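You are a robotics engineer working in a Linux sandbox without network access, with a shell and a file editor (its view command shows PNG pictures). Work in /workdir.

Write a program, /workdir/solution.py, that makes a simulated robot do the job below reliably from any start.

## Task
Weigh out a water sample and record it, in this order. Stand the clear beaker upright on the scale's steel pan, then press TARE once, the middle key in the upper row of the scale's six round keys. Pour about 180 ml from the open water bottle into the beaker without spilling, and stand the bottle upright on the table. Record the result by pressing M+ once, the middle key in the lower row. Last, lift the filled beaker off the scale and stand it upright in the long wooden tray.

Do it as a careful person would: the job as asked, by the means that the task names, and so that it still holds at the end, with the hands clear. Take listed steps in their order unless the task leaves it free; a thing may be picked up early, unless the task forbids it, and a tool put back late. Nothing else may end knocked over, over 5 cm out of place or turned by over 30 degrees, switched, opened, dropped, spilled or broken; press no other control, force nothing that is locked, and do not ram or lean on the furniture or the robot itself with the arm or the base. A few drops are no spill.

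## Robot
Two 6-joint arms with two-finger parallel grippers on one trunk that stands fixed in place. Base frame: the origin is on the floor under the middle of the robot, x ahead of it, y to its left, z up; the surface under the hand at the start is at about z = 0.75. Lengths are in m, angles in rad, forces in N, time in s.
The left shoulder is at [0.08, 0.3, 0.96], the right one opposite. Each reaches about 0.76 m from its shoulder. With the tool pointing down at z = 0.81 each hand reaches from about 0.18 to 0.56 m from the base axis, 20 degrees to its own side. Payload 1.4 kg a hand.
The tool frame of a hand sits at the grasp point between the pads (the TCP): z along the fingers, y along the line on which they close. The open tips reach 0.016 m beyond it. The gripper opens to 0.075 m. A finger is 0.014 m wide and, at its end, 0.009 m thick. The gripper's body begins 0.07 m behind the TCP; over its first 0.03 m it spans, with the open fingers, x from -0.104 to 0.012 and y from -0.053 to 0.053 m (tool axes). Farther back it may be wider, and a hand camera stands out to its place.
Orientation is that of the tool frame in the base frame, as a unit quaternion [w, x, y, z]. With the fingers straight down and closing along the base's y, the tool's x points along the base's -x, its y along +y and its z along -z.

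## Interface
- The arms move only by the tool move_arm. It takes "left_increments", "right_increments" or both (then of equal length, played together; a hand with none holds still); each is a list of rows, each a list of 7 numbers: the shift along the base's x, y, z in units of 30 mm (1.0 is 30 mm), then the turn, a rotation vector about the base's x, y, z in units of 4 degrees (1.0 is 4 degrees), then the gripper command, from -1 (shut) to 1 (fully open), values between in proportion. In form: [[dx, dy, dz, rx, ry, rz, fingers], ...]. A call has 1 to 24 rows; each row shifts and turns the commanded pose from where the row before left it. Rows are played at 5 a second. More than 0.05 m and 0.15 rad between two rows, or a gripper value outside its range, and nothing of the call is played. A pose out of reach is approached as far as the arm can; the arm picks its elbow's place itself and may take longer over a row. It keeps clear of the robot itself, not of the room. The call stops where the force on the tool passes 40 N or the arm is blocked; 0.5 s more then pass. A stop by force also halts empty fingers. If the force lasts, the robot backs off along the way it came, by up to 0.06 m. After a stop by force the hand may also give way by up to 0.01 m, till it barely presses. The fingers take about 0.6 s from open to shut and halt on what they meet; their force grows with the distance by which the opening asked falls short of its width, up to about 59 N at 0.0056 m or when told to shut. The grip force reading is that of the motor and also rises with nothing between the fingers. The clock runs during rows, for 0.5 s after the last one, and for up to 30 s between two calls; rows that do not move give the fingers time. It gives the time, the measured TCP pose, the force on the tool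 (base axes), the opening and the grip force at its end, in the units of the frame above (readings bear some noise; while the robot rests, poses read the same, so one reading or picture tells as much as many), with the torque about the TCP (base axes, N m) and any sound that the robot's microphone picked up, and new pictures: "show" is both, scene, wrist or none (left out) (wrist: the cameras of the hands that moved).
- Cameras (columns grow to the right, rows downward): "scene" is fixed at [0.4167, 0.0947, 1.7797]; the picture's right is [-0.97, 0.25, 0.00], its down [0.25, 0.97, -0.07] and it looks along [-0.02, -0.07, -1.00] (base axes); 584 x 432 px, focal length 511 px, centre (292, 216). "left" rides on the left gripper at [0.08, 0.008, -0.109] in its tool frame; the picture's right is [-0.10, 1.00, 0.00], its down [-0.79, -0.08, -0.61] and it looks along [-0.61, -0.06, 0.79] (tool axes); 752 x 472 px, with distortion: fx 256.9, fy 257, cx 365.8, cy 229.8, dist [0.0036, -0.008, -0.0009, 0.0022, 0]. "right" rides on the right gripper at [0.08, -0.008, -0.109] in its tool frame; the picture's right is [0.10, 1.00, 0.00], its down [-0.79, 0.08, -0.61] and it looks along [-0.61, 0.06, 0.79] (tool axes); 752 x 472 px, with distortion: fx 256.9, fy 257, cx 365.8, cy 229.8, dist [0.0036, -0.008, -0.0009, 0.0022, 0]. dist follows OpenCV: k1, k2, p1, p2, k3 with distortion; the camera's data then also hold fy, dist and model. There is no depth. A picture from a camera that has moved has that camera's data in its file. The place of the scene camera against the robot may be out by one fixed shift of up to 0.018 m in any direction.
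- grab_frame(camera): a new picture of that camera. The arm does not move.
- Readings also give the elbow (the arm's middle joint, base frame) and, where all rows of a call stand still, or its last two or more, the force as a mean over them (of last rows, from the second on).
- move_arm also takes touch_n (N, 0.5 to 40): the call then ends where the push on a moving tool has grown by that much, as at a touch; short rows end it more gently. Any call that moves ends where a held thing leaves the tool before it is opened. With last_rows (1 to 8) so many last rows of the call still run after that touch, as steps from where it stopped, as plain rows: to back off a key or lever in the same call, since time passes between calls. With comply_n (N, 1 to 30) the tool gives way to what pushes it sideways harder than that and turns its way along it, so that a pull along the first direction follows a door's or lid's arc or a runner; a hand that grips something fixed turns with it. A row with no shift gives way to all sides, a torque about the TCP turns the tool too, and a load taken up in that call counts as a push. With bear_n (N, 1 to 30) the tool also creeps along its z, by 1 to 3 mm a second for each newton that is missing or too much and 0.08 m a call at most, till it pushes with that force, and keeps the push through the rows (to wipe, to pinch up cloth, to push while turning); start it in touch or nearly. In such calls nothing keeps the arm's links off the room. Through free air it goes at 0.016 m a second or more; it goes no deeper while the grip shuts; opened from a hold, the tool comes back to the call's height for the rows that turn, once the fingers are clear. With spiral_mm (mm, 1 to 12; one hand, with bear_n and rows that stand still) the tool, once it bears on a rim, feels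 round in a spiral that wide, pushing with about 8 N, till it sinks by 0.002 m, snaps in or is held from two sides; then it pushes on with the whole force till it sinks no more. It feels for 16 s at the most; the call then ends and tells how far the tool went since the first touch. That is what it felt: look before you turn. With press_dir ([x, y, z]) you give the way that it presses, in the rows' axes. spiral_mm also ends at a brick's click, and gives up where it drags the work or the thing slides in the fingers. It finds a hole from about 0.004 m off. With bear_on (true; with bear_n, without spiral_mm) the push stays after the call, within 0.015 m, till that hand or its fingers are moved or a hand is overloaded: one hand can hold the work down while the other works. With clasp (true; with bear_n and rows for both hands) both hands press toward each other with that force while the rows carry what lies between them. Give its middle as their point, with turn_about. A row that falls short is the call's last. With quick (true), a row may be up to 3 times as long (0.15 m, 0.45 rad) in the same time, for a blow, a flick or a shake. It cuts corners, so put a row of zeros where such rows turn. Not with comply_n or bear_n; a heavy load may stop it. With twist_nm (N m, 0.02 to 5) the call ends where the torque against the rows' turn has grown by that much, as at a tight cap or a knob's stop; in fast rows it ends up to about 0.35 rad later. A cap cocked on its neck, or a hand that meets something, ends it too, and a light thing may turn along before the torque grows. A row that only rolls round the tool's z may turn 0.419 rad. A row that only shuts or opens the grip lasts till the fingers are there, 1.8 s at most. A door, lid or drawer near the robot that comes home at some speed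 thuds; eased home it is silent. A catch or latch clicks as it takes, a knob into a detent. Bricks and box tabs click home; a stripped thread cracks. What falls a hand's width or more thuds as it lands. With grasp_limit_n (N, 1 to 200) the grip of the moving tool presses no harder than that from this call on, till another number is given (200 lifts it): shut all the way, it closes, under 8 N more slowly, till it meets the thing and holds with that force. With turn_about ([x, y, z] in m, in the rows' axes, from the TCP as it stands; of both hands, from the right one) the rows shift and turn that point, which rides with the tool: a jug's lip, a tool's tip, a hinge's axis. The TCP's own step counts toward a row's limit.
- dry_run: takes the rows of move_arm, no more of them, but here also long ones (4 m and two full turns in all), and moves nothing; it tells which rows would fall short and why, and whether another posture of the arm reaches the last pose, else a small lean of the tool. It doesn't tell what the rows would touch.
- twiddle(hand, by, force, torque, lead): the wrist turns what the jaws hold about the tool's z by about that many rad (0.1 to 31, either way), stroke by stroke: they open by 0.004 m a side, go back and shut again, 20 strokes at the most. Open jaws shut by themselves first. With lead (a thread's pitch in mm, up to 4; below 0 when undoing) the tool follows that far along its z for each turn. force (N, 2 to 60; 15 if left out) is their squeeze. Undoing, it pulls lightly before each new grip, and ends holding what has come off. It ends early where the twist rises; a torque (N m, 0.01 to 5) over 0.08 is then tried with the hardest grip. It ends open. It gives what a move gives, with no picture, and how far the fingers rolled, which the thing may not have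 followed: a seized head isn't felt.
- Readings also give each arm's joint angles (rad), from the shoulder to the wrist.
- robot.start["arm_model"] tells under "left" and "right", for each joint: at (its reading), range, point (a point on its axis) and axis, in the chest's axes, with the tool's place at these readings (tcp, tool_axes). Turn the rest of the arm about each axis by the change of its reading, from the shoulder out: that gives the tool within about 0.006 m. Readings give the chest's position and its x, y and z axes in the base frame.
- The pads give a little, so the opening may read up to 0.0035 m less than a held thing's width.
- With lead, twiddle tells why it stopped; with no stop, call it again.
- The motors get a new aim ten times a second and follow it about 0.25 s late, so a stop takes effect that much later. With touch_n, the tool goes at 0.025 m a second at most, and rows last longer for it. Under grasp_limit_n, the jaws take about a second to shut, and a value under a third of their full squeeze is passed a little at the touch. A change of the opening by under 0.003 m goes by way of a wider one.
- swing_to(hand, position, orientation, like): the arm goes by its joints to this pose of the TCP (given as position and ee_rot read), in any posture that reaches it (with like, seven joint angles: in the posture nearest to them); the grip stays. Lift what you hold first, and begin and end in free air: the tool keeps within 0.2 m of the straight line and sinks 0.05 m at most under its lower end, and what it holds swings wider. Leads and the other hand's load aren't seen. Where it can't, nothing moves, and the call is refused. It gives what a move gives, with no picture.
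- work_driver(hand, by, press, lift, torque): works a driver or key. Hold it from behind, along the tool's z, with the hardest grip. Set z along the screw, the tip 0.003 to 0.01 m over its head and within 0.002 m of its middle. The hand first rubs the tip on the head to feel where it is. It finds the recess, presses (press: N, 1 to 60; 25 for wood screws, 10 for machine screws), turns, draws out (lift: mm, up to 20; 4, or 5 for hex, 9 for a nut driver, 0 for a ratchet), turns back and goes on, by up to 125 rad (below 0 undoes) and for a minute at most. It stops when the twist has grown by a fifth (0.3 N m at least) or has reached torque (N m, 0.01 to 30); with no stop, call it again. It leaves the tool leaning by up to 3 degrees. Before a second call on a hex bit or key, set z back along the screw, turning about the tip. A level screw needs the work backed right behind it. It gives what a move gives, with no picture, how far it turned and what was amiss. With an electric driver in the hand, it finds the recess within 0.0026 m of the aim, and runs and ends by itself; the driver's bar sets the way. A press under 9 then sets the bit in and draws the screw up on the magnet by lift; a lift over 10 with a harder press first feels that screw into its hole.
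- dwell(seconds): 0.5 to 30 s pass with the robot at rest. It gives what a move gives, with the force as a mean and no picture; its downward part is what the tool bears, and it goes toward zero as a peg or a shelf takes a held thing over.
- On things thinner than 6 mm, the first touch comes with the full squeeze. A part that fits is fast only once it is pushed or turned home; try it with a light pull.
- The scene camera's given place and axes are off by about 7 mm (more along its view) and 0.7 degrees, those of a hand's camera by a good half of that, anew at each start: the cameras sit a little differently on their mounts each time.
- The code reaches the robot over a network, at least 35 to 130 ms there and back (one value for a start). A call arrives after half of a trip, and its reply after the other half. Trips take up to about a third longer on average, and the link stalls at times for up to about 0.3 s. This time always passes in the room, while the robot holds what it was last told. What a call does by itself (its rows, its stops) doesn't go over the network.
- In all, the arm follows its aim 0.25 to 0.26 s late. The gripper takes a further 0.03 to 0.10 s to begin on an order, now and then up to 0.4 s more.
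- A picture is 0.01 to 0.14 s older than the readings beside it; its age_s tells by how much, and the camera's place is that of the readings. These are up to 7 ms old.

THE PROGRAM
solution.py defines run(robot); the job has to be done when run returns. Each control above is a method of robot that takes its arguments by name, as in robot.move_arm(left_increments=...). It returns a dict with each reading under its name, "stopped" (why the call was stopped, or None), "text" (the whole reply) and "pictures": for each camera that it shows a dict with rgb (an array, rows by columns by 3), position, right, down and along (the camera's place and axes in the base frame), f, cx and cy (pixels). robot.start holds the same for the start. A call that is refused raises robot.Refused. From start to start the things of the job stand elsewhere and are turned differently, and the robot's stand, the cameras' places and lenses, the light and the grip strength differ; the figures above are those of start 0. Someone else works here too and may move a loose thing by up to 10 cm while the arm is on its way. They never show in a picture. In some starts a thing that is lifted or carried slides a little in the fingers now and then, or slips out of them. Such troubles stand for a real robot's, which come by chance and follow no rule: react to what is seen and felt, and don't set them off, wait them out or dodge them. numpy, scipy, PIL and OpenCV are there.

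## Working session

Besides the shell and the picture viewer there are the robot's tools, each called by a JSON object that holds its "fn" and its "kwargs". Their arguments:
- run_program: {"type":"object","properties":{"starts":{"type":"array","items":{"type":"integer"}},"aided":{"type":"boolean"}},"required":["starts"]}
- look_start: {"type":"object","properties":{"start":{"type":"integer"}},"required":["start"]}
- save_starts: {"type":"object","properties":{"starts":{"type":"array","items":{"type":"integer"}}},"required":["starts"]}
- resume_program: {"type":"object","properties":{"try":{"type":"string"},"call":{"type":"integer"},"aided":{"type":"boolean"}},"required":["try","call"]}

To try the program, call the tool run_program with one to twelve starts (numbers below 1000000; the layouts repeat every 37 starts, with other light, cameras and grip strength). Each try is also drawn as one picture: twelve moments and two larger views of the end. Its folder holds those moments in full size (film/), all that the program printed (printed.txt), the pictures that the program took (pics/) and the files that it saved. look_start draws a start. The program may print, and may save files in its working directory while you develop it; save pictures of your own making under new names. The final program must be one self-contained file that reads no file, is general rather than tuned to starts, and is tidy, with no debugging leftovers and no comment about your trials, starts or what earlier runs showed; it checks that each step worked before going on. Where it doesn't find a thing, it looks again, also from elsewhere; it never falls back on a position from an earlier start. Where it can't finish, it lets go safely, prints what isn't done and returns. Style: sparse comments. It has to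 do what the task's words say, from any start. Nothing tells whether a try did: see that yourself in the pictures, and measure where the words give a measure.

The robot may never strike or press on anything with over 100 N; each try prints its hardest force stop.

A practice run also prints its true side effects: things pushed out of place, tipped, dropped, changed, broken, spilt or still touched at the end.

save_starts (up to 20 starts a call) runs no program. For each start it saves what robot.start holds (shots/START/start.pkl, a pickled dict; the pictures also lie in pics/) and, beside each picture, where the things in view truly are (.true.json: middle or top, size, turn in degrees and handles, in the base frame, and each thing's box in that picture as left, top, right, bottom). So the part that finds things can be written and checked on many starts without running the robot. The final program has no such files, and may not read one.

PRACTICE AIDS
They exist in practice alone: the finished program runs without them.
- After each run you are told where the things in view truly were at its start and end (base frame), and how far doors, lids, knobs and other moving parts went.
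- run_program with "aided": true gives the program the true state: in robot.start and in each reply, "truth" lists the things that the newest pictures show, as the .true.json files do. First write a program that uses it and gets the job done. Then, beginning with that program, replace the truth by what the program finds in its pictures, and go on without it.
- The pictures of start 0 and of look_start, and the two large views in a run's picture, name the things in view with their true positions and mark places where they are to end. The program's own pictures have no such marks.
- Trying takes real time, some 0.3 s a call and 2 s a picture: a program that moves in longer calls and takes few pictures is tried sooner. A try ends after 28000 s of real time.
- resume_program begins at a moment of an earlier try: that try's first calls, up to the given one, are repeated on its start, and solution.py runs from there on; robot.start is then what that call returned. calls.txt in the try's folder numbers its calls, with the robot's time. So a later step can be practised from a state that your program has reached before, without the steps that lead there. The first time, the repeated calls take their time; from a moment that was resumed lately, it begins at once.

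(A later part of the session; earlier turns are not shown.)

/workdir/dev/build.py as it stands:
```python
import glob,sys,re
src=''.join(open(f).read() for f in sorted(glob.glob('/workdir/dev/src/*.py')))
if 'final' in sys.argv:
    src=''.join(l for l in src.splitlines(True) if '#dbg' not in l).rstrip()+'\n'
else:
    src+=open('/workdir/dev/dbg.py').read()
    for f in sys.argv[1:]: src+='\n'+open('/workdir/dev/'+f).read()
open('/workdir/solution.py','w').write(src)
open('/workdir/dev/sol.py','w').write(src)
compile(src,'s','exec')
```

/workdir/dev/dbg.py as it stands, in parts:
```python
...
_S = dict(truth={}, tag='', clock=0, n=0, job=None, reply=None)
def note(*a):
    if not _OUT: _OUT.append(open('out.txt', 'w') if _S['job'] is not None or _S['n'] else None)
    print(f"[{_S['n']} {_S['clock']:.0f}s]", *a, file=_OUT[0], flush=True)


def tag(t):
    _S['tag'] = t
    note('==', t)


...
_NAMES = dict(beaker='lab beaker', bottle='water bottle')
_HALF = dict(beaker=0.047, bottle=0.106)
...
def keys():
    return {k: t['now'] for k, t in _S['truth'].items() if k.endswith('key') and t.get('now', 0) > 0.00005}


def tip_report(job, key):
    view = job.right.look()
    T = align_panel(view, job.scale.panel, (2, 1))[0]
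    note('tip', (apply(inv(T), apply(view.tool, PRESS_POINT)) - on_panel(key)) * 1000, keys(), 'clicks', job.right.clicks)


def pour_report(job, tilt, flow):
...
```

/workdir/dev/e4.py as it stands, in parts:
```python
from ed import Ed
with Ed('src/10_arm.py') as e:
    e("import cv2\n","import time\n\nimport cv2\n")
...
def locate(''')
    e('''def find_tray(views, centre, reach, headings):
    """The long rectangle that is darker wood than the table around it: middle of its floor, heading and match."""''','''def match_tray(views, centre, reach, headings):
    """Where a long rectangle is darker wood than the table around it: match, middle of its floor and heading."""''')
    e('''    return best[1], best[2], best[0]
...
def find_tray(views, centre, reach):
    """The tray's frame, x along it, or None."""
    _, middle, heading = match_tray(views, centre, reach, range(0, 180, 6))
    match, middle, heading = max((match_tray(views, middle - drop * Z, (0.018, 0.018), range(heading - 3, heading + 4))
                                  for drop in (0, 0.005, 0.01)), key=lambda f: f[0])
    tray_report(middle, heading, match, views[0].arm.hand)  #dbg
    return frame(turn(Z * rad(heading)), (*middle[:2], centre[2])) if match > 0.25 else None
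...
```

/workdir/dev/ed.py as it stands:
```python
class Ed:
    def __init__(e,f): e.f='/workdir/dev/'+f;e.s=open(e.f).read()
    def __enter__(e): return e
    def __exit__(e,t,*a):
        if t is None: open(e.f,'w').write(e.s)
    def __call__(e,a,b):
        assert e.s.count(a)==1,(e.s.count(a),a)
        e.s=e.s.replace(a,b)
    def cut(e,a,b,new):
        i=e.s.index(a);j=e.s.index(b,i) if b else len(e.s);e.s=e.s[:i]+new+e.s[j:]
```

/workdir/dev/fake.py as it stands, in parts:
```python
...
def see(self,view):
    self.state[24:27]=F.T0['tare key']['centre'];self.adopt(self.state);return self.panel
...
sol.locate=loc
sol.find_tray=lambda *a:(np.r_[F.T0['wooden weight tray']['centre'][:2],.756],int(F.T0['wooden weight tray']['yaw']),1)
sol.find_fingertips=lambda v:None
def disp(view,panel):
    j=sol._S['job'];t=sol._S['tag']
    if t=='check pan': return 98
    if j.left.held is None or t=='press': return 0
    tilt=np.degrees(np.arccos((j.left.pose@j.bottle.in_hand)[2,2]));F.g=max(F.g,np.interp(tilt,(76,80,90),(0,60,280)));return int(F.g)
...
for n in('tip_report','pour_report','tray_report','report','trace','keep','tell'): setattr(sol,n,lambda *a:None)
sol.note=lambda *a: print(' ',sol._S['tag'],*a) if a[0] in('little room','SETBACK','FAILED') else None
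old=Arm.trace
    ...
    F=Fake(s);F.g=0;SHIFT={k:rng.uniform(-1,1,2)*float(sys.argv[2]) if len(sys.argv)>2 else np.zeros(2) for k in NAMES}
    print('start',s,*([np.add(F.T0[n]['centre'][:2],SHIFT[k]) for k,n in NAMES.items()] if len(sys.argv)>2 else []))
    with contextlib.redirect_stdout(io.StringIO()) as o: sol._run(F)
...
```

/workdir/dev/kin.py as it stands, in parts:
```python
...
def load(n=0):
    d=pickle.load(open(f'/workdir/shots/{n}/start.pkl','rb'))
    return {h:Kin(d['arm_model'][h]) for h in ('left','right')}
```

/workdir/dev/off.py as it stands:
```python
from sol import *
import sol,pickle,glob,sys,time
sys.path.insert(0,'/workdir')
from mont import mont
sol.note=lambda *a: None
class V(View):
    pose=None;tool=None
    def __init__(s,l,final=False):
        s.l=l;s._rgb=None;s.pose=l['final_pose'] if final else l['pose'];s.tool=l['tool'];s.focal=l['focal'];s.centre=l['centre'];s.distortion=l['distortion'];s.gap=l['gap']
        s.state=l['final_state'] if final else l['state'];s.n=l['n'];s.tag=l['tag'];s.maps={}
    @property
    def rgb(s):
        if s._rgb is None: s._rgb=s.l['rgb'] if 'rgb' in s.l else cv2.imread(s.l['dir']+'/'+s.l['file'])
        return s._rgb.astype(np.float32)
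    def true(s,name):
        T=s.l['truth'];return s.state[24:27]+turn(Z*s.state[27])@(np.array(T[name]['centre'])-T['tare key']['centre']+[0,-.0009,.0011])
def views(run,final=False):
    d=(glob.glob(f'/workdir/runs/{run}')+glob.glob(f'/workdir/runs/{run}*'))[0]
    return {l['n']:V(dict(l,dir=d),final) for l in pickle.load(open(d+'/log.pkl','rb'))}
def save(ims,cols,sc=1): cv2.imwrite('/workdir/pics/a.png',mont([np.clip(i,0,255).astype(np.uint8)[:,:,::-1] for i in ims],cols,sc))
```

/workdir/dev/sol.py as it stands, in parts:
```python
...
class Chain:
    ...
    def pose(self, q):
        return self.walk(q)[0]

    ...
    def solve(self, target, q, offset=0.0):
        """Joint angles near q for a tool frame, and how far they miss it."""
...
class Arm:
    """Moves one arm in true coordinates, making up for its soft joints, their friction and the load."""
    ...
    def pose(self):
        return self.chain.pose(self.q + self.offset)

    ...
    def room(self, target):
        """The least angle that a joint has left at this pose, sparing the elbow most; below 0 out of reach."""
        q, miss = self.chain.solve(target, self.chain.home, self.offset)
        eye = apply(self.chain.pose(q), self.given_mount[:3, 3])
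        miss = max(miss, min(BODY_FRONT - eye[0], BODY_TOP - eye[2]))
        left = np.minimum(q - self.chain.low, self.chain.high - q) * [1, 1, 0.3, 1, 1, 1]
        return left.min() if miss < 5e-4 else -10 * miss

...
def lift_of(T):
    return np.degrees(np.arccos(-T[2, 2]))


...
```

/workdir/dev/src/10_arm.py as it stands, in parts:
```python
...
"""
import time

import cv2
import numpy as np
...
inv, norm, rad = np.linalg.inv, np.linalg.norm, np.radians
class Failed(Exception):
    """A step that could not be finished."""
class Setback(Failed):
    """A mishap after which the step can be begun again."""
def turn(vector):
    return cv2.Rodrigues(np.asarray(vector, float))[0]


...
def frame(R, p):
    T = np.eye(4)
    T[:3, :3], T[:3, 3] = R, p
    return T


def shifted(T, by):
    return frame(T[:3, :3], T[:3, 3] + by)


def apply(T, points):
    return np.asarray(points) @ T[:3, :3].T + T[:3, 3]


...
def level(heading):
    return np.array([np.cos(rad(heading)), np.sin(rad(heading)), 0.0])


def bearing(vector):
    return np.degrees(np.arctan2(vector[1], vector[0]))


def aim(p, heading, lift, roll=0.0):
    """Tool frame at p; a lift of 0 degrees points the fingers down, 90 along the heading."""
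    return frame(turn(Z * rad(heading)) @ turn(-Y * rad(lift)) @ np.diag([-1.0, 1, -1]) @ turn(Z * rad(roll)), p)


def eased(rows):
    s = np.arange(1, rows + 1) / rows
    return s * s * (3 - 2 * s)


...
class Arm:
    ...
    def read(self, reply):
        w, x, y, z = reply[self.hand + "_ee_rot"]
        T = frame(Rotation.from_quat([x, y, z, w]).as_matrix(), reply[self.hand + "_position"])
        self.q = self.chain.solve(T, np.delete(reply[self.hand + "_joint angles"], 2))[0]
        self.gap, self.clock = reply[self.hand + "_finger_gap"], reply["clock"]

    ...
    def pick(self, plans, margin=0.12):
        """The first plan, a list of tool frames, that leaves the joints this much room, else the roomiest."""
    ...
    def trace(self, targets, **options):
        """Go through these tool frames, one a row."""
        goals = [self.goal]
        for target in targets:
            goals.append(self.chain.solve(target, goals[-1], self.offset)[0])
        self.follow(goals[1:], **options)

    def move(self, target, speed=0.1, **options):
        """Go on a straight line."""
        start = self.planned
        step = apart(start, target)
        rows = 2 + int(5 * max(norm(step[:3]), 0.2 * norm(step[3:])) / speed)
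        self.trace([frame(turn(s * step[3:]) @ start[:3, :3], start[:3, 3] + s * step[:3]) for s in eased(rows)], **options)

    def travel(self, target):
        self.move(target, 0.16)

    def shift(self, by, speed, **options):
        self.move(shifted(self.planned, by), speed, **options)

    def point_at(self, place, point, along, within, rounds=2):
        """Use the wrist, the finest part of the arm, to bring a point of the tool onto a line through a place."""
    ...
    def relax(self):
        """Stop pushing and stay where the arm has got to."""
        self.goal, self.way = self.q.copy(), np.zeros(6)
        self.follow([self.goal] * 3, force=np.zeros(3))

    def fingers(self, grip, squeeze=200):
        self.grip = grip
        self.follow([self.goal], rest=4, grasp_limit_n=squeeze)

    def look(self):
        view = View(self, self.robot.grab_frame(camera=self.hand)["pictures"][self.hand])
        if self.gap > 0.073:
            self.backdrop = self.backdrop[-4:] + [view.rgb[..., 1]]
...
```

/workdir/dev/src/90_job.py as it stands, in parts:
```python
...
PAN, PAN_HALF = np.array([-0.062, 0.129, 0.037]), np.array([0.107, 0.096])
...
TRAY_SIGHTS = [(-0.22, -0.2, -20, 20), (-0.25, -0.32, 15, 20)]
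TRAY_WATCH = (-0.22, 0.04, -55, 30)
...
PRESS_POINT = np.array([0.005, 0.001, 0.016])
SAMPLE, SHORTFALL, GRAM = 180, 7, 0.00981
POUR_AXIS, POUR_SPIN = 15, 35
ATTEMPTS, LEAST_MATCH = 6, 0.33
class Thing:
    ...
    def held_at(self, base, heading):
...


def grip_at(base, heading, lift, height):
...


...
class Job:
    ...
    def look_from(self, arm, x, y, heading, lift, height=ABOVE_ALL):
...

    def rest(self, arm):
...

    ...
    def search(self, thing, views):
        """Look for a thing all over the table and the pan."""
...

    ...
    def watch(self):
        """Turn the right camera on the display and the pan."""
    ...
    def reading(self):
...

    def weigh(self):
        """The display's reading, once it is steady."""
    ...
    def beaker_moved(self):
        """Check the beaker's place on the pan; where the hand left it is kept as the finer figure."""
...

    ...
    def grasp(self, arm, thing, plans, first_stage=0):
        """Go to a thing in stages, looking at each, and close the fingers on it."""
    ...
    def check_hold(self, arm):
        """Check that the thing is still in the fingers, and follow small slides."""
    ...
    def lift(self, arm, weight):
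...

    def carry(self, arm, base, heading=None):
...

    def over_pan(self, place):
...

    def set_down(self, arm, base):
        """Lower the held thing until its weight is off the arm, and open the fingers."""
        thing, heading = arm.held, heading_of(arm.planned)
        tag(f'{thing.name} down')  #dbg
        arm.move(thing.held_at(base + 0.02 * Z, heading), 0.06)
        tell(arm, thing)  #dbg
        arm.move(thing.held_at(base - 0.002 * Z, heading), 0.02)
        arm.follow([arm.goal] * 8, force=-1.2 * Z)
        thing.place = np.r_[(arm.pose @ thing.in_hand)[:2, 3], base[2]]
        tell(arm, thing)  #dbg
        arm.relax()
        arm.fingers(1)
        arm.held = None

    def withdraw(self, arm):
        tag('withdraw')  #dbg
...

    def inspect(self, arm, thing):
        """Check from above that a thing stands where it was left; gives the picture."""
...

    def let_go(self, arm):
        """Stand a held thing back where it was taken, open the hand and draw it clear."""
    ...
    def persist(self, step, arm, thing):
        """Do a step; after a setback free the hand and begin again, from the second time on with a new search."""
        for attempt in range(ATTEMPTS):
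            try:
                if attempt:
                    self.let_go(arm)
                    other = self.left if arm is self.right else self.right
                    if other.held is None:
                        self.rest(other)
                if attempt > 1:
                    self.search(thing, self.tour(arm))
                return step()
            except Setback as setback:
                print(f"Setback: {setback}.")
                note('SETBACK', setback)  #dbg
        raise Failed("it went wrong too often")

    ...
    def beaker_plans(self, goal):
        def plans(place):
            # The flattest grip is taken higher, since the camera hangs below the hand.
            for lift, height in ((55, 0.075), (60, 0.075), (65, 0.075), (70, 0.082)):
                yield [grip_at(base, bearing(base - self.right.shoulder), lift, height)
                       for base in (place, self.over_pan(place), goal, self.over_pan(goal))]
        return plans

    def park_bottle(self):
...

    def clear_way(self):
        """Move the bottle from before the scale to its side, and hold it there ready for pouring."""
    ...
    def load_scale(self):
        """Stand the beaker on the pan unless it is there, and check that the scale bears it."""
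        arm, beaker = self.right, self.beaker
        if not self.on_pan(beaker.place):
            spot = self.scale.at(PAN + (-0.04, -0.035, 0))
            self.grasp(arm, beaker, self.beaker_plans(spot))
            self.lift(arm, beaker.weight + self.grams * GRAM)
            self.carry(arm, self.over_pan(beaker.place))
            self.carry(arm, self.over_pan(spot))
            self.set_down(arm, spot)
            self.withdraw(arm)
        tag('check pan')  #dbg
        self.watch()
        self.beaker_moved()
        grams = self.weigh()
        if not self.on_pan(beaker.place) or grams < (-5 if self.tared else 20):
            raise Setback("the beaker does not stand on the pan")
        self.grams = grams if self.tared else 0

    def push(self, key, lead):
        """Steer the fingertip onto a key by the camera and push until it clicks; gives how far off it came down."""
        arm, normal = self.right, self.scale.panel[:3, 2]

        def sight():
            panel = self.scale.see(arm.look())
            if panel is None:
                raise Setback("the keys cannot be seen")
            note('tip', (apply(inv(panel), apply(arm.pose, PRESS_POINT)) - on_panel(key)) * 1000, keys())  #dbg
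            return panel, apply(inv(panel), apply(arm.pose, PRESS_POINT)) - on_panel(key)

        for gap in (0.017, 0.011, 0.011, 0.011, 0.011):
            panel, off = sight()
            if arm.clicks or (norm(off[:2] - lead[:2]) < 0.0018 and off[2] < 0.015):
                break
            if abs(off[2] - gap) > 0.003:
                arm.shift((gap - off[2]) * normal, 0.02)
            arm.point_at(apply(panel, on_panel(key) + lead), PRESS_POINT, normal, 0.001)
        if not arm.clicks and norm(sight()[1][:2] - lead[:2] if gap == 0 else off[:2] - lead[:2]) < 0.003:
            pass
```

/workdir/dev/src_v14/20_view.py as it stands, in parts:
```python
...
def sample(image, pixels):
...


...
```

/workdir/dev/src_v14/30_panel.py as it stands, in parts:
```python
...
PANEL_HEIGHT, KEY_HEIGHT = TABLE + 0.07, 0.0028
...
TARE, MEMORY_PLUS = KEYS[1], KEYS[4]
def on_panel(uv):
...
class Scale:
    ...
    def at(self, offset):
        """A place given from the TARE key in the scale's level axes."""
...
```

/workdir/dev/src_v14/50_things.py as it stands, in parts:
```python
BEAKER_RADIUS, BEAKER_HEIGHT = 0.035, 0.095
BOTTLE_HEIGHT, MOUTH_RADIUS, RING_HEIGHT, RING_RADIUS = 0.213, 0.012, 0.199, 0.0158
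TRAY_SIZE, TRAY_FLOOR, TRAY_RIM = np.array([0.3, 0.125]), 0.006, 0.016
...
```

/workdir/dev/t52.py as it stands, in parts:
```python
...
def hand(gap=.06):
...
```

```bash
cd /workdir/dev; cat > e5.py <<'E'
from ed import Ed
with Ed('src/90_job.py') as e:
    e("""        arm.relax()
        arm.fingers(1)
        self.withdraw(arm)
""","""        arm.relax()
        if arm.gap > 0.02:
            arm.fingers(1)
        self.withdraw(arm)
""")
    e("                if attempt > 1:\n","                if attempt > 1 and thing:\n")
    e.cut("    def push(self, key, lead):",None,'''    def fingertip(self, key):
        """The panel's frame as the right camera sees it, and the fingertip's place from a key in its axes."""
        panel = self.scale.see(self.right.look())
        if panel is None:
            raise Setback("the keys cannot be seen")
        note('tip', (apply(inv(panel), apply(self.right.pose, PRESS_POINT)) - on_panel(key)) * 1000, keys())  #dbg
        return panel, apply(inv(panel), apply(self.right.pose, PRESS_POINT)) - on_panel(key)

    def push(self, key, lead):
        """Steer the fingertip onto a key and push until it clicks; gives how far it drifted on the last stretch."""
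        arm, normal = self.right, self.scale.panel[:3, 2]
        for gap in (0.017, 0.011, 0.011, 0.011, 0.011, 0.011):
            panel, off = self.fingertip(key)
            if arm.clicks or (norm((off - lead)[:2]) < 0.0018 and off[2] < 0.015):
                break
            if abs(off[2] - gap) > 0.003:
                arm.shift((gap - off[2]) * normal, 0.02)
            arm.point_at(apply(panel, on_panel(key) + lead), PRESS_POINT, normal, 0.001)
        else:
            raise Setback("the fingertip did not come to rest over the key")
        if not arm.clicks:
            arm.shift((KEY_HEIGHT + 0.0015 - off[2]) * normal, 0.008)
        if not arm.clicks:
            off = self.fingertip(key)[1]
        for force in (2.5, 4, 6):
            if not arm.clicks and norm(off[:2]) < 0.0045:
                arm.shift(-0.002 * normal, 0.008, force=-force * normal)
                tip_report(self, key)  #dbg
        return (off - lead) * [1, 1, 0]

    def press(self, key):
        """Press a key once; tells whether it clicked."""
        arm, normal, lead = self.right, self.scale.panel[:3, 2], np.zeros(3)
        tag('press')  #dbg
        place = apply(self.scale.panel, on_panel(key))
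        turns = [aim(place, self.scale.heading + 70 - 30 * s, 55 + 15 * s, -35 * s) for s in np.linspace(0, 1, 9)]
        T = arm.pick(([shifted(T, gap * normal - T[:3, :3] @ PRESS_POINT) for gap in (0, 0.04)] for T in turns), 0.18)[0]
        clear = shifted(T, 0.07 * normal - 0.02 * T[:3, 2])
        arm.grip, arm.point, arm.clicks = -1, PRESS_POINT, 0
        arm.travel(clear)
        for _ in range(ATTEMPTS):
            try:
                arm.move(shifted(T, 0.03 * normal))
                lead = -0.6 * self.push(key, lead)
            except Setback as setback:
                print(f"Setback: {setback}.")
                note('SETBACK', setback)  #dbg
            arm.shift(0.025 * normal, 0.08, force=np.zeros(3))
            if arm.clicks:
                break
        arm.move(clear)
        note('clicks', arm.clicks)  #dbg
        return arm.clicks > 0

    def tare(self):
        self.tared = self.tared or self.press(TARE)
        self.watch()
        self.tared = abs(self.weigh()) <= 1
        if not self.tared:
            raise Setback("the display did not go to zero")

    def pour_pose(self, beaker, tilt):
        """The left tool's frame with the bottle's lip over the beaker and the hand above the bottle."""
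        axis = self.scale.heading + POUR_AXIS
        R = turn(level(axis) * rad(tilt)) @ turn(Z * rad(axis))
        over = np.interp(tilt, (45, 60, 70, 80), (0.095, 0.055, 0.04, 0.03))
        lip = beaker + (BEAKER_HEIGHT + over) * Z + 0.002 * level(axis + 90)
        return frame(R @ turn(Z * rad(-POUR_SPIN)), lip - R @ [0, -MOUTH_RADIUS, BOTTLE_HEIGHT]) @ inv(self.bottle.in_hand)

    def tip(self, beaker, tilt, rate):
        start, self.tilt = self.tilt, tilt
        rows = max(1, round(5 * abs(tilt - start) / rate))
        self.left.point = apply(self.bottle.in_hand, (0, 0, 0.072 + 0.025 * (tilt / 90) ** 3))
        self.left.trace([self.pour_pose(beaker, start + s * (tilt - start)) for s in eased(rows)], rest=0,
                        force=(self.bottle.weight - self.grams * GRAM) * Z)

    def start_flow(self, beaker):
        """Tip the bottle in steps, checking it and the beaker before each, until the display rises."""
        before = self.grams
        while self.grams < before + 2:
            if self.tilt > 100:
                raise Failed("no more water comes")
            self.check_hold(self.left)
            if self.beaker_moved():
                raise Setback("the beaker has moved")
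            self.tip(beaker, self.tilt + np.clip(0.03 * (SAMPLE - self.grams), 0.4, 2.5), 8)
            self.grams = self.reading()
            if self.grams is None or self.grams < before - 3:
                self.grams = before
                raise Setback("the display does not show the sample")
            pour_report(self, self.tilt, 0)  #dbg

    def fill(self, beaker):
        """Steer the flow by the display, ever slower, until what is under way completes the sample."""
        flow = 0
        while self.tilt < 105:
            seconds_left = (SAMPLE - self.grams) / max(flow, 0.1) - 0.5
            if seconds_left < 1:
                return time.sleep(max(seconds_left, 0))
            clock = self.left.clock
            self.tip(beaker, self.tilt + np.clip(0.01 * (SAMPLE - self.grams), 0.2, 0.8) - 0.01 * min(flow, 20), 10)
            grams = self.reading()
            if grams is None or not -3 < grams - self.grams < 70:
                return
            flow += 0.7 * ((grams - self.grams) / (self.left.clock - clock) - flow)
            self.grams = grams
            pour_report(self, self.tilt, flow)  #dbg

    def dispense(self):
        """Bring the lifted bottle over the beaker, pour until the display shows the sample and tip it back."""
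        tag('tilt')  #dbg
        self.beaker_moved()
        beaker, self.tilt, onset = self.beaker.place, 45, 65
        self.left.move(self.pour_pose(beaker, self.tilt), 0.06)
        try:
            self.check_hold(self.left)
            while self.grams < SAMPLE - SHORTFALL:
                self.tip(beaker, onset, 8)
                tag('pour')  #dbg
                self.start_flow(beaker)
                self.fill(beaker)
                onset = self.tilt - 1.5
                tag('untilt')  #dbg
                self.tip(beaker, self.tilt - 10, 25)
                self.grams = self.weigh()
                note('poured', self.grams)  #dbg
        finally:
            self.tip(beaker, 45, 15)

    def pour(self):
        arm, bottle = self.left, self.bottle
        if self.grams < SAMPLE - SHORTFALL:
            if arm.held is None:
                self.clear_way()
            self.persist(self.load_scale, self.right, self.beaker)
            self.lift(arm, bottle.weight - self.grams * GRAM)
            self.carry(arm, self.over_pan(bottle.place) + 0.005 * Z, self.scale.heading + POUR_AXIS - POUR_SPIN)
            self.dispense()
            self.park_bottle()
            self.withdraw(arm)
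        self.inspect(arm, bottle)

    def record(self):
        self.load_scale()
        if not self.press(MEMORY_PLUS):
            raise Failed("M+ did not click")

    def see_tray(self, arm, sights):
        views = [self.look_from(arm, *sight) for sight in sights]
        tray = find_tray(views, np.r_[self.scale.at((-0.1, -0.25, 0))[:2], self.floor + TRAY_FLOOR], (0.2, 0.15))
        if tray is None:
            raise Setback("the tray cannot be seen")
        return tray

    def spot_in(self, tray):
        """The place nearest the tray's middle to which the held beaker can be brought."""
        arm, spots = self.right, apply(tray, np.outer((0, -0.04, 0.04, -0.08, 0.08), X))
        T = arm.pick(([self.beaker.held_at(spot, bearing(spot - arm.shoulder))] for spot in spots), 0.1)[0]
        return (T @ self.beaker.in_hand)[:3, 3]

    def unload_scale(self):
        """Take the beaker to the tray, while the left camera makes sure that the tray stays under it."""
        arm, beaker = self.right, self.beaker
        tag('tray')  #dbg
        arm.grip = 1.0
        tray = self.see_tray(arm, TRAY_SIGHTS)
        left_error = self.see_tray(self.left, [TRAY_WATCH])[:3, 3] - tray[:3, 3]
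        if norm(left_error) > 0.04:
            raise Setback("the tray has moved")
        self.rest(self.left)
        self.grasp(arm, beaker, self.beaker_plans(tray[:3, 3]))
        self.lift(arm, beaker.weight + self.grams * GRAM)
        self.carry(arm, self.over_pan(beaker.place))
        spot, heights = self.spot_in(tray), [0.135, 0.04]
        for _ in range(ATTEMPTS):
            self.carry(arm, spot + heights[0] * Z)
            tray = shifted(self.see_tray(self.left, [TRAY_WATCH]), -left_error)
            if np.any(np.abs(apply(inv(tray), spot)[:2]) > (0.09, 0.007)):
                spot = self.spot_in(tray)
            elif not (heights := heights[1:]):
                break
        else:
            raise Setback("the tray keeps moving")
        self.set_down(arm, spot)
        self.withdraw(arm)
        seen = find_tray([self.inspect(arm, beaker)], tray[:3, 3], (0.12, 0.12))
        note('in tray', apply(inv(tray if seen is None else seen), beaker.place) * 1000)  #dbg
        if np.any(np.abs(apply(inv(tray if seen is None else seen), beaker.place)[:2]) > (0.11, 0.024)):
            raise Setback("the beaker does not stand in the tray")
        self.rest(self.left)

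    def steps(self):
        return [("find the things", self.survey, self.right, None),
                ("move the bottle aside", self.clear_way, self.left, self.bottle),
                ("stand the beaker on the pan", self.load_scale, self.right, self.beaker),
                ("press TARE", self.tare, self.right, None),
                ("pour the sample and stand the bottle on the table", self.pour, self.left, self.bottle),
                ("press M+", self.record, self.right, self.beaker),
                ("stand the beaker in the tray", self.unload_scale, self.right, self.beaker)]


def run(robot):
    job = Job(robot)
    steps = job.steps()
    for number, (_, *step) in enumerate(steps):
        try:
            job.persist(*step)
        except (Failed, robot.Refused) as reason:
            note('FAILED', reason, _tb.format_exc())  #dbg
            print(f"Stopped because {reason}. Not done: " + "; ".join(step[0] for step in steps[number:]) + ".")
            for arm in job.scale.arms:
                with suppress(Failed, robot.Refused):
                    job.let_go(arm)
            return
    print(f"Done: {job.grams} g of water weighed out and recorded.")
''')
with Ed('src/10_arm.py') as e:
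    e("import time\n","import time\nfrom contextlib import suppress\n")
with Ed('fake.py') as e:
    e.cut("sol.find_tray=","sol.find_fingertips","sol.find_tray=lambda *a:frame(turn(Z*rad(F.T0['wooden weight tray']['yaw'])),np.r_[F.T0['wooden weight tray']['centre'][:2]+SHIFT['beaker'][::-1]*.5,.756])\nsol.track_label=lambda v,a,b:(b,1)\nsol.time.sleep=lambda s:None\n")
    e("    if t=='check pan': return 98\n    if j.left.held is None or t=='press': return 0","    if t=='check pan' and not j.tared: return 98\n    if j.left.held is None or t=='press': return int(F.g)")
    e("if a[0] in('little room','SETBACK','FAILED')","if a[0] in('little room','SETBACK','FAILED') or (a[0]=='grip' and a[3]==.082)")
E
python e5.py; python build.py; time python fake.py 0,2,15,33,35,4 2>&1 | tail -40
```

```text
Stopped because the place is out of the right arm's reach. Not done: stand the beaker on the pan; press TARE; pour the sample and stand the bottle on the table; press M+; stand the beaker in the tray.
start 33
  survey left little room 0.15
  bottle stage 0 little room 0.15
  bottle stage 1 little room 0.15
  bottle in little room 0.12
  beaker stage 0 little room 0.12
  beaker stage 1 little room 0.12
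  beaker in grip 21 70 0.082
start 35
  survey left little room 0.13
  bottle stage 0 little room 0.13
  bottle stage 1 little room 0.13
  bottle in little room -0.26
  bottle in FAILED the place is out of the right arm's reach Traceback (most recent call last):
  File "/workdir/dev/sol.py", line 1327, in run
    job.persist(*step)
    ~~~~~~~~~~~^^^^^^^
  File "/workdir/dev/sol.py", line 1063, in persist
    return step()
  File "/workdir/dev/sol.py", line 1107, in load_scale
    self.grasp(arm, beaker, self.beaker_plans(spot))
    ~~~~~~~~~~^^^^^^^^^^^^^^^^^^^^^^^^^^^^^^^^^^^^^^
  File "/workdir/dev/sol.py", line 945, in grasp
    target = arm.pick(plans(thing.place), 0.15)[0]
             ~~~~~~~~^^^^^^^^^^^^^^^^^^^^^^^^^^
  File "/workdir/dev/sol.py", line 174, in pick
    raise Failed(f"the place is out of the {self.hand} arm's reach")
sol.Failed: the place is out of the right arm's reach

Stopped because the place is out of the right arm's reach. Not done: stand the beaker on the pan; press TARE; pour the sample and stand the bottle on the table; press M+; stand the beaker in the tray.
start 4
  survey left little room 0.12
  bottle stage 0 little room 0.12
  bottle stage 1 little room 0.12
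  bottle in little room 0.13
  beaker stage 0 little room 0.13
  beaker stage 1 little room 0.13
  beaker in grip 19 70 0.082
133 102
real	0m27.674s
user	0m26.342s
sys	0m0.372s
```

```bash
cd /workdir/dev; cat > t73.py <<'E'
from sol import *
import sol,pickle
class Rb: pass
rb=Rb();rb.start=pickle.load(open('../shots/35/start.pkl','rb'))
R=Arm(rb,'right')
for p in ((.747,-.061),(.727,-.072),(.726,-.073),(.706,-.011),(.73,.0)):
    print(p)
    for l,h in ((55,.075),(65,.075),(68,.08),(70,.082),(72,.085),(75,.085),(75,.075),(80,.085)):
        o=[]
        for z in (.75,.892):
            b=np.r_[p,z];T=grip_at(b,bearing(b-R.shoulder),l,h);q,m=R.chain.solve(T,R.chain.home)
            o.append(f'room {R.room(T):.2f} elbow {np.degrees(q[2]-R.chain.low[2]+.12):.0f}')
        print('  ',l,h,*o,'eye',round(apply(T,R.mount[:3,3])[2]-z,3))
E
python t73.py; grep -h -A7 "== beaker in" ../runs/014_start3/out.txt | head -16 | cut -c1-150; cat > t74.py <<'E'
from off import *
VV=views('014_start3',True)
for n in range(56,76):
    if n in VV and VV[n].l['hand']=='right':
        v=VV[n];t=v.l['truth']['wooden weight tray'];print(n,v.tag,'eye',((v.pose[:3,3]-v.true('wooden weight tray'))*1000).round(),'lift',round(lift_of(v.tool)),t['centre'],t['yaw'])
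E
python t74.py
```

```text
(0.747, -0.061)
   55 0.075 room -0.30 elbow 7 room -0.45 elbow 7 eye 0.073
   65 0.075 room 0.05 elbow 16 room -0.26 elbow 7 eye 0.05
   68 0.08 room 0.10 elbow 25 room -0.22 elbow 7 eye 0.048
   70 0.082 room 0.12 elbow 29 room -0.81 elbow 7 eye 0.045
   72 0.085 room 0.14 elbow 33 room 0.03 elbow 13 eye 0.044
   75 0.085 room 0.16 elbow 37 room 0.09 elbow 25 eye 0.037
   75 0.075 room 0.15 elbow 36 room 0.10 elbow 27 eye 0.027
   80 0.085 room 0.18 elbow 41 room 0.15 elbow 35 eye 0.026
(0.727, -0.072)
   55 0.075 room -0.66 elbow 7 room -0.33 elbow 7 eye 0.073
   65 0.075 room 0.16 elbow 38 room 0.05 elbow 17 eye 0.05
   68 0.08 room 0.19 elbow 42 room 0.10 elbow 27 eye 0.048
   70 0.082 room 0.20 elbow 45 room 0.13 elbow 32 eye 0.045
   72 0.085 room 0.21 elbow 47 room 0.15 elbow 36 eye 0.044
   75 0.085 room 0.23 elbow 50 room 0.18 elbow 42 eye 0.037
   75 0.075 room 0.23 elbow 50 room 0.19 elbow 43 eye 0.027
   80 0.085 room 0.25 elbow 54 room 0.22 elbow 49 eye 0.026
(0.726, -0.073)
   55 0.075 room -0.01 elbow 7 room -0.32 elbow 7 eye 0.073
   65 0.075 room 0.17 elbow 39 room 0.06 elbow 19 eye 0.05
   68 0.08 room 0.19 elbow 43 room 0.11 elbow 28 eye 0.048
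   70 0.082 room 0.20 elbow 46 room 0.14 elbow 33 eye 0.045
   72 0.085 room 0.22 elbow 48 room 0.16 elbow 37 eye 0.044
   75 0.085 room 0.23 elbow 51 room 0.19 elbow 42 eye 0.037
   75 0.075 room 0.23 elbow 51 room 0.19 elbow 44 eye 0.027
   80 0.085 room 0.25 elbow 54 room 0.22 elbow 50 eye 0.026
(0.706, -0.011)
   55 0.075 room -1.42 elbow 7 room -0.34 elbow 7 eye 0.073
   65 0.075 room 0.15 elbow 36 room 0.03 elbow 12 eye 0.05
   68 0.08 room 0.18 elbow 41 room 0.09 elbow 24 eye 0.048
   70 0.082 room 0.19 elbow 43 room 0.12 elbow 30 eye 0.045
   72 0.085 room 0.20 elbow 46 room 0.14 elbow 34 eye 0.044
   75 0.085 room 0.22 elbow 49 room 0.17 elbow 40 eye 0.037
   75 0.075 room 0.22 elbow 48 room 0.18 elbow 41 eye 0.027
   80 0.085 room 0.24 elbow 52 room 0.21 elbow 47 eye 0.026
(0.73, 0.0)
   55 0.075 room -0.33 elbow 7 room -0.48 elbow 7 eye 0.073
   65 0.075 room -0.03 elbow 7 room -0.29 elbow 7 eye 0.05
   68 0.08 room 0.05 elbow 17 room -0.25 elbow 7 eye 0.048
   70 0.082 room 0.08 elbow 23 room -0.23 elbow 7 eye 0.045
   72 0.085 room 0.10 elbow 27 room -1.18 elbow 7 eye 0.044
   75 0.085 room 0.13 elbow 32 room 0.05 elbow 16 eye 0.037
   75 0.075 room 0.13 elbow 31 room 0.07 elbow 20 eye 0.027
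   80 0.085 room 0.16 elbow 37 room 0.12 elbow 30 eye 0.026
[61 124s] == beaker in
[62 126s]    r 5 at [685 -66 830] err [ 0.3 -1.   3.9] [ 0.3 -0.2 -0.6] gap 0.0747 F [-4.8, -1.4, 2.9]
[63 127s]    r 2 at [686 -65 829] err [ 2.4 -0.6  5.7] [ 0.5 -0.6 -0.4] gap 0.0747 F [-2.0, -0.7, 2.0]
[64 128s]    r 2 at [685 -65 828] err [ 3.2 -0.4  7.4] [ 0.7 -1.2 -0.4] gap 0.0747 F [-4.0, -2.0, 2.3]
[65 130s]    r 7 at [719 -52 827] err [ 1.7 -0.7  6.4] [ 0.4 -0.5 -0.3] gap 0.0747 F [-10.3, -3.2, 4.4]
[67 132s]    r 5 at [720 -51 828] err [2.2 0.1 7.4] [ 0.5 -0.5 -0.1] gap 0.0701 F [-4.7, -1.5, 3.5]
[68 132s] HELD beaker [719. -45. 752.] tilt 0 slide in tool [-1.5  5.1  3.3] fresh
[68 132s] == beaker lift
--
[267 382s] == beaker in
[268 386s]    r 4 at [532 165 933] err [0.2 0.8 1.7] [ 0.1 -0.   0.2] gap 0.0751 F [-5.3, -3.6, 0.1]
[269 389s]    r 7 at [558 191 934] err [0.  0.3 2.8] [0.2 0.1 0.1] gap 0.0751 F [-5.5, -5.8, 0.6]
[271 393s]    r 5 at [558 190 934] err [0.2 0.3 2.9] [0.2 0.1 0.1] gap 0.0704 F [-5.1, -3.8, 0.1]
[272 393s] HELD beaker [556. 191. 855.] tilt 0 slide in tool [0.4 1.9 1.3] fresh
[272 393s] == beaker lift
[273 397s]    r 7 at [559 190 954] err [ 0.3 -0.  -4.3] [-0.3  0.2  0. ] gap 0.0704 F [1.6, 2.9, -4.0]
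57 beaker stage 1 eye [-23.  35. 147.] lift 45 [0.54, -0.16, 0.758] 0.0
59 beaker stage 2 eye [-9. 37. 27.] lift 75 [0.54, -0.16, 0.758] 0.0
61 beaker stage 3 eye [ 8. 43. 21.] lift 75 [0.54, -0.16, 0.758] 0.0
66 beaker in eye [48. 46. 19.] lift 74 [0.547, -0.145, 0.758] -4.0
68 beaker in eye [48. 46. 20.] lift 74 [0.548, -0.145, 0.758] -4.0
70 beaker lift eye [48. 45. 39.] lift 74 [0.548, -0.145, 0.758] -4.0
72 beaker lift eye [ 48.  46. 156.] lift 74 [0.548, -0.145, 0.758] -4.0
74 beaker lift eye [-83. 244. 162.] lift 74 [0.548, -0.145, 0.758] -4.0
```

```bash
cd /workdir/dev; cat > e6.py <<'E'
from ed import Ed
with Ed('src/90_job.py') as e:
    e("""            # The flattest grip is taken higher, since the camera hangs below the hand.
            for lift, height in ((55, 0.075), (60, 0.075), (65, 0.075), (70, 0.082)):
                yield [grip_at(base, bearing(base - self.right.shoulder), lift, height)
                       for base in (place, self.over_pan(place), goal, self.over_pan(goal))]
""","""            # The camera hangs below the hand, so flat grips are taken higher and only where the reach calls for them.
            far = norm((place - self.right.shoulder)[:2]) > 0.72
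            for lift, height in [(78, 0.082)] if far else [(55, 0.075), (60, 0.075), (65, 0.075), (71, 0.082)]:
                yield [grip_at(base, bearing(base - self.right.shoulder), lift, height)
                       for base in (place, self.drawn_in(place), goal, self.over_pan(goal))]
""")
    e("    def set_down(self",'''    def drawn_in(self, place):
        """Over a place at carrying height, but nearer where the right arm would be stretched."""
        away = (place - self.right.shoulder) * [1, 1, 0]
        return self.over_pan(place - away * max(0, 1 - 0.67 / norm(away)))

    def set_down(self''')
    e("""            spot = self.scale.at(PAN + (-0.04, -0.035, 0))
""","""            far = norm((self.scale.at(PAN) - arm.shoulder)[:2]) > 0.71
            spot = self.scale.at(PAN - ((0.056, 0.046, 0) if far else (0.04, 0.035, 0)))
""")
    e.s=e.s.replace("self.carry(arm, self.over_pan(beaker.place))","self.carry(arm, self.drawn_in(beaker.place))")
with Ed('fake.py') as e:
    e("if a[0] in('little room','SETBACK','FAILED') or (a[0]=='grip' and a[3]==.082)","if a[0] in('SETBACK','FAILED') or (a[0]=='little room' and a[1]<.115)")
    e("    print('start',s,","    print('\\nstart',s,end=' ');print(end='',")
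    e("print(' ',sol._S['tag'],*a) if","print(' ',sol._S['tag'],*a,end=';') if")
E
python e6.py; python build.py; time python fake.py all 2>&1 | sed 's/little room/r/g; s/beaker/bk/g; s/bottle/bt/g; s/stage /s/g; s/  */ /g' | grep -v '^$' | cut -c1-260
```

```text
/workdir/dev/fake.py:47: RuntimeWarning: invalid value encountered in arccos
 tilt=np.degrees(np.arccos((j.left.pose@j.bt.in_hand)[2,2]));F.g=max(F.g,np.interp(tilt,(76,80,90),(0,60,280)));return int(F.g)
start 0 survey left r 0.11; bt s0 r 0.11; bt s1 r 0.11;Done: 176 g of water weighed out and recorded.
start 1 survey left r 0.09; bt s0 r 0.09; bt s1 r 0.09;Done: 176 g of water weighed out and recorded.
start 2 
start 3 
start 4 
start 5 
start 6 survey left r 0.09; bt s0 r 0.09; bt s1 r 0.09;Done: 176 g of water weighed out and recorded.
start 7 
start 8 survey left r 0.08; bt s0 r 0.08; bt s1 r 0.08;Done: 176 g of water weighed out and recorded.
start 9 survey left r 0.07; bt s0 r 0.07; bt s1 r 0.07;Done: 176 g of water weighed out and recorded.
start 10 
start 11 
start 12 survey left r 0.09; bt s0 r 0.09; bt s1 r 0.09;Done: 176 g of water weighed out and recorded.
start 13 
start 14 survey left r 0.11; bt s0 r 0.11; bt s1 r 0.11;Done: 176 g of water weighed out and recorded.
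start 15 press r 0.09;Done: 176 g of water weighed out and recorded.
start 16 
start 17 
start 18 
start 19 
start 20 
start 21 
start 22 
start 23 
start 24 survey left r 0.09; bt s0 r 0.09; bt s1 r 0.09;Done: 176 g of water weighed out and recorded.
start 25 survey left r 0.07; bt s0 r 0.07; bt s1 r 0.07;Done: 176 g of water weighed out and recorded.
start 26 survey left r 0.05; bt s0 r 0.05; bt s1 r 0.05;Done: 176 g of water weighed out and recorded.
start 27 
start 28 
start 29 survey left r 0.1; bt s0 r 0.1; bt s1 r 0.1;Done: 176 g of water weighed out and recorded.
start 30 
start 31 press r 0.09;Done: 176 g of water weighed out and recorded.
start 32 survey left r 0.11; bt s0 r 0.11; bt s1 r 0.11;Done: 176 g of water weighed out and recorded.
start 33 
start 34 
start 35 
start 36 133 102
real	2m56.873s
user	2m50.760s
sys	0m0.771s
```

```bash
cd /workdir/dev; cat > t75.py <<'E'
from off import *
for run in ['013_start0','013_start33','014_start1','014_start3','014_start4','014_start9','014_start15','014_start35']:
    VV=views(run,True);L=[v for v in VV.values() if v.tag.startswith('survey')];v=L[-1];k=v.state[24:27];o=[]
    for name,f in(('beaker',beaker_match),('bottle',bottle_match)):
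        t=v.true(sol._NAMES[name])-sol._HALF[name]*Z
        a,b=locate(f,L,k+[-.06,-.02,-.07],(.27,.42)),locate(f,L,k+PAN,PAN_HALF)
        c=locate(f,L,k+[-.06,.25,-.07],(.27,.16))
        o.append(f'{name} {((a[0]-t)*1000).round()} {a[1]:.2f} pan {b[1]:.2f} left {c[1]:.2f}')
    print(run,*o)
E
python t75.py; cat > sumr.py <<'E'
import sys,glob,re
for d in sorted(glob.glob(f'/workdir/runs/{sys.argv[1]}*')):
    t=open(d+'/out.txt').read().splitlines()
    o=[];last=None
    for l in t:
        s=re.sub(r'\s+',' ',l).replace('[ ','[').replace('. ',' ').replace('.]',']')
        if re.search('SETBACK|FAILED|poured|out of reach|stopped|thud|crack|Error|in tray',l): o.append(s[:170])
        elif re.search(r'\] clicks',l): o.append('c'+l.split()[-1])
        elif 'panel' in l and re.search('poor|no panel',l): o.append('p'+l.split()[0][1:])
        elif 'track' in l:
            v=[float(x) for x in re.search(r'track \S+ \[(.*)\]',l)[1].split()];m=float(l.split()[3])
            if (last is not None and max(abs(a-b) for a,b in zip(v,last))>2.5) or m<.7: o.append(f'{l.split()[0]}] slide {m} {[round(x) for x in v]}')
            last=v
        elif '] grip' in l: last=None
    print(d.split('/')[-1],' | '.join(o))
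E
```

```text
013_start0 beaker [-2.  3. -3.] 0.68 pan 0.09 left 0.10 bottle [-1.  3. -0.] 0.43 pan 0.04 left 0.04
013_start33 beaker [-2.  1. -2.] 0.52 pan 0.10 left 0.17 bottle [-2.  0.  1.] 0.40 pan 0.03 left 0.04
014_start1 beaker [-5. -1. -3.] 0.64 pan 0.09 left 0.11 bottle [-3.  4.  0.] 0.41 pan 0.03 left 0.05
014_start3 beaker [-3. -2. -3.] 0.57 pan 0.09 left 0.11 bottle [-1.  2.  0.] 0.53 pan 0.03 left 0.03
014_start4 beaker [-4. -1. -2.] 0.53 pan 0.09 left 0.15 bottle [-3.  1.  1.] 0.39 pan 0.03 left 0.05
014_start9 beaker [-2. -1. -4.] 0.68 pan 0.11 left 0.12 bottle [-2.  1.  1.] 0.48 pan 0.04 left 0.04
014_start15 beaker [ 0.  0. -4.] 0.56 pan 0.07 left 0.12 bottle [-2.  4. -1.] 0.40 pan 0.04 left 0.04
014_start35 beaker [-7. -1. -1.] 0.53 pan 0.09 left 0.11 bottle [-4.  2.  0.] 0.34 pan 0.02 left 0.04
```

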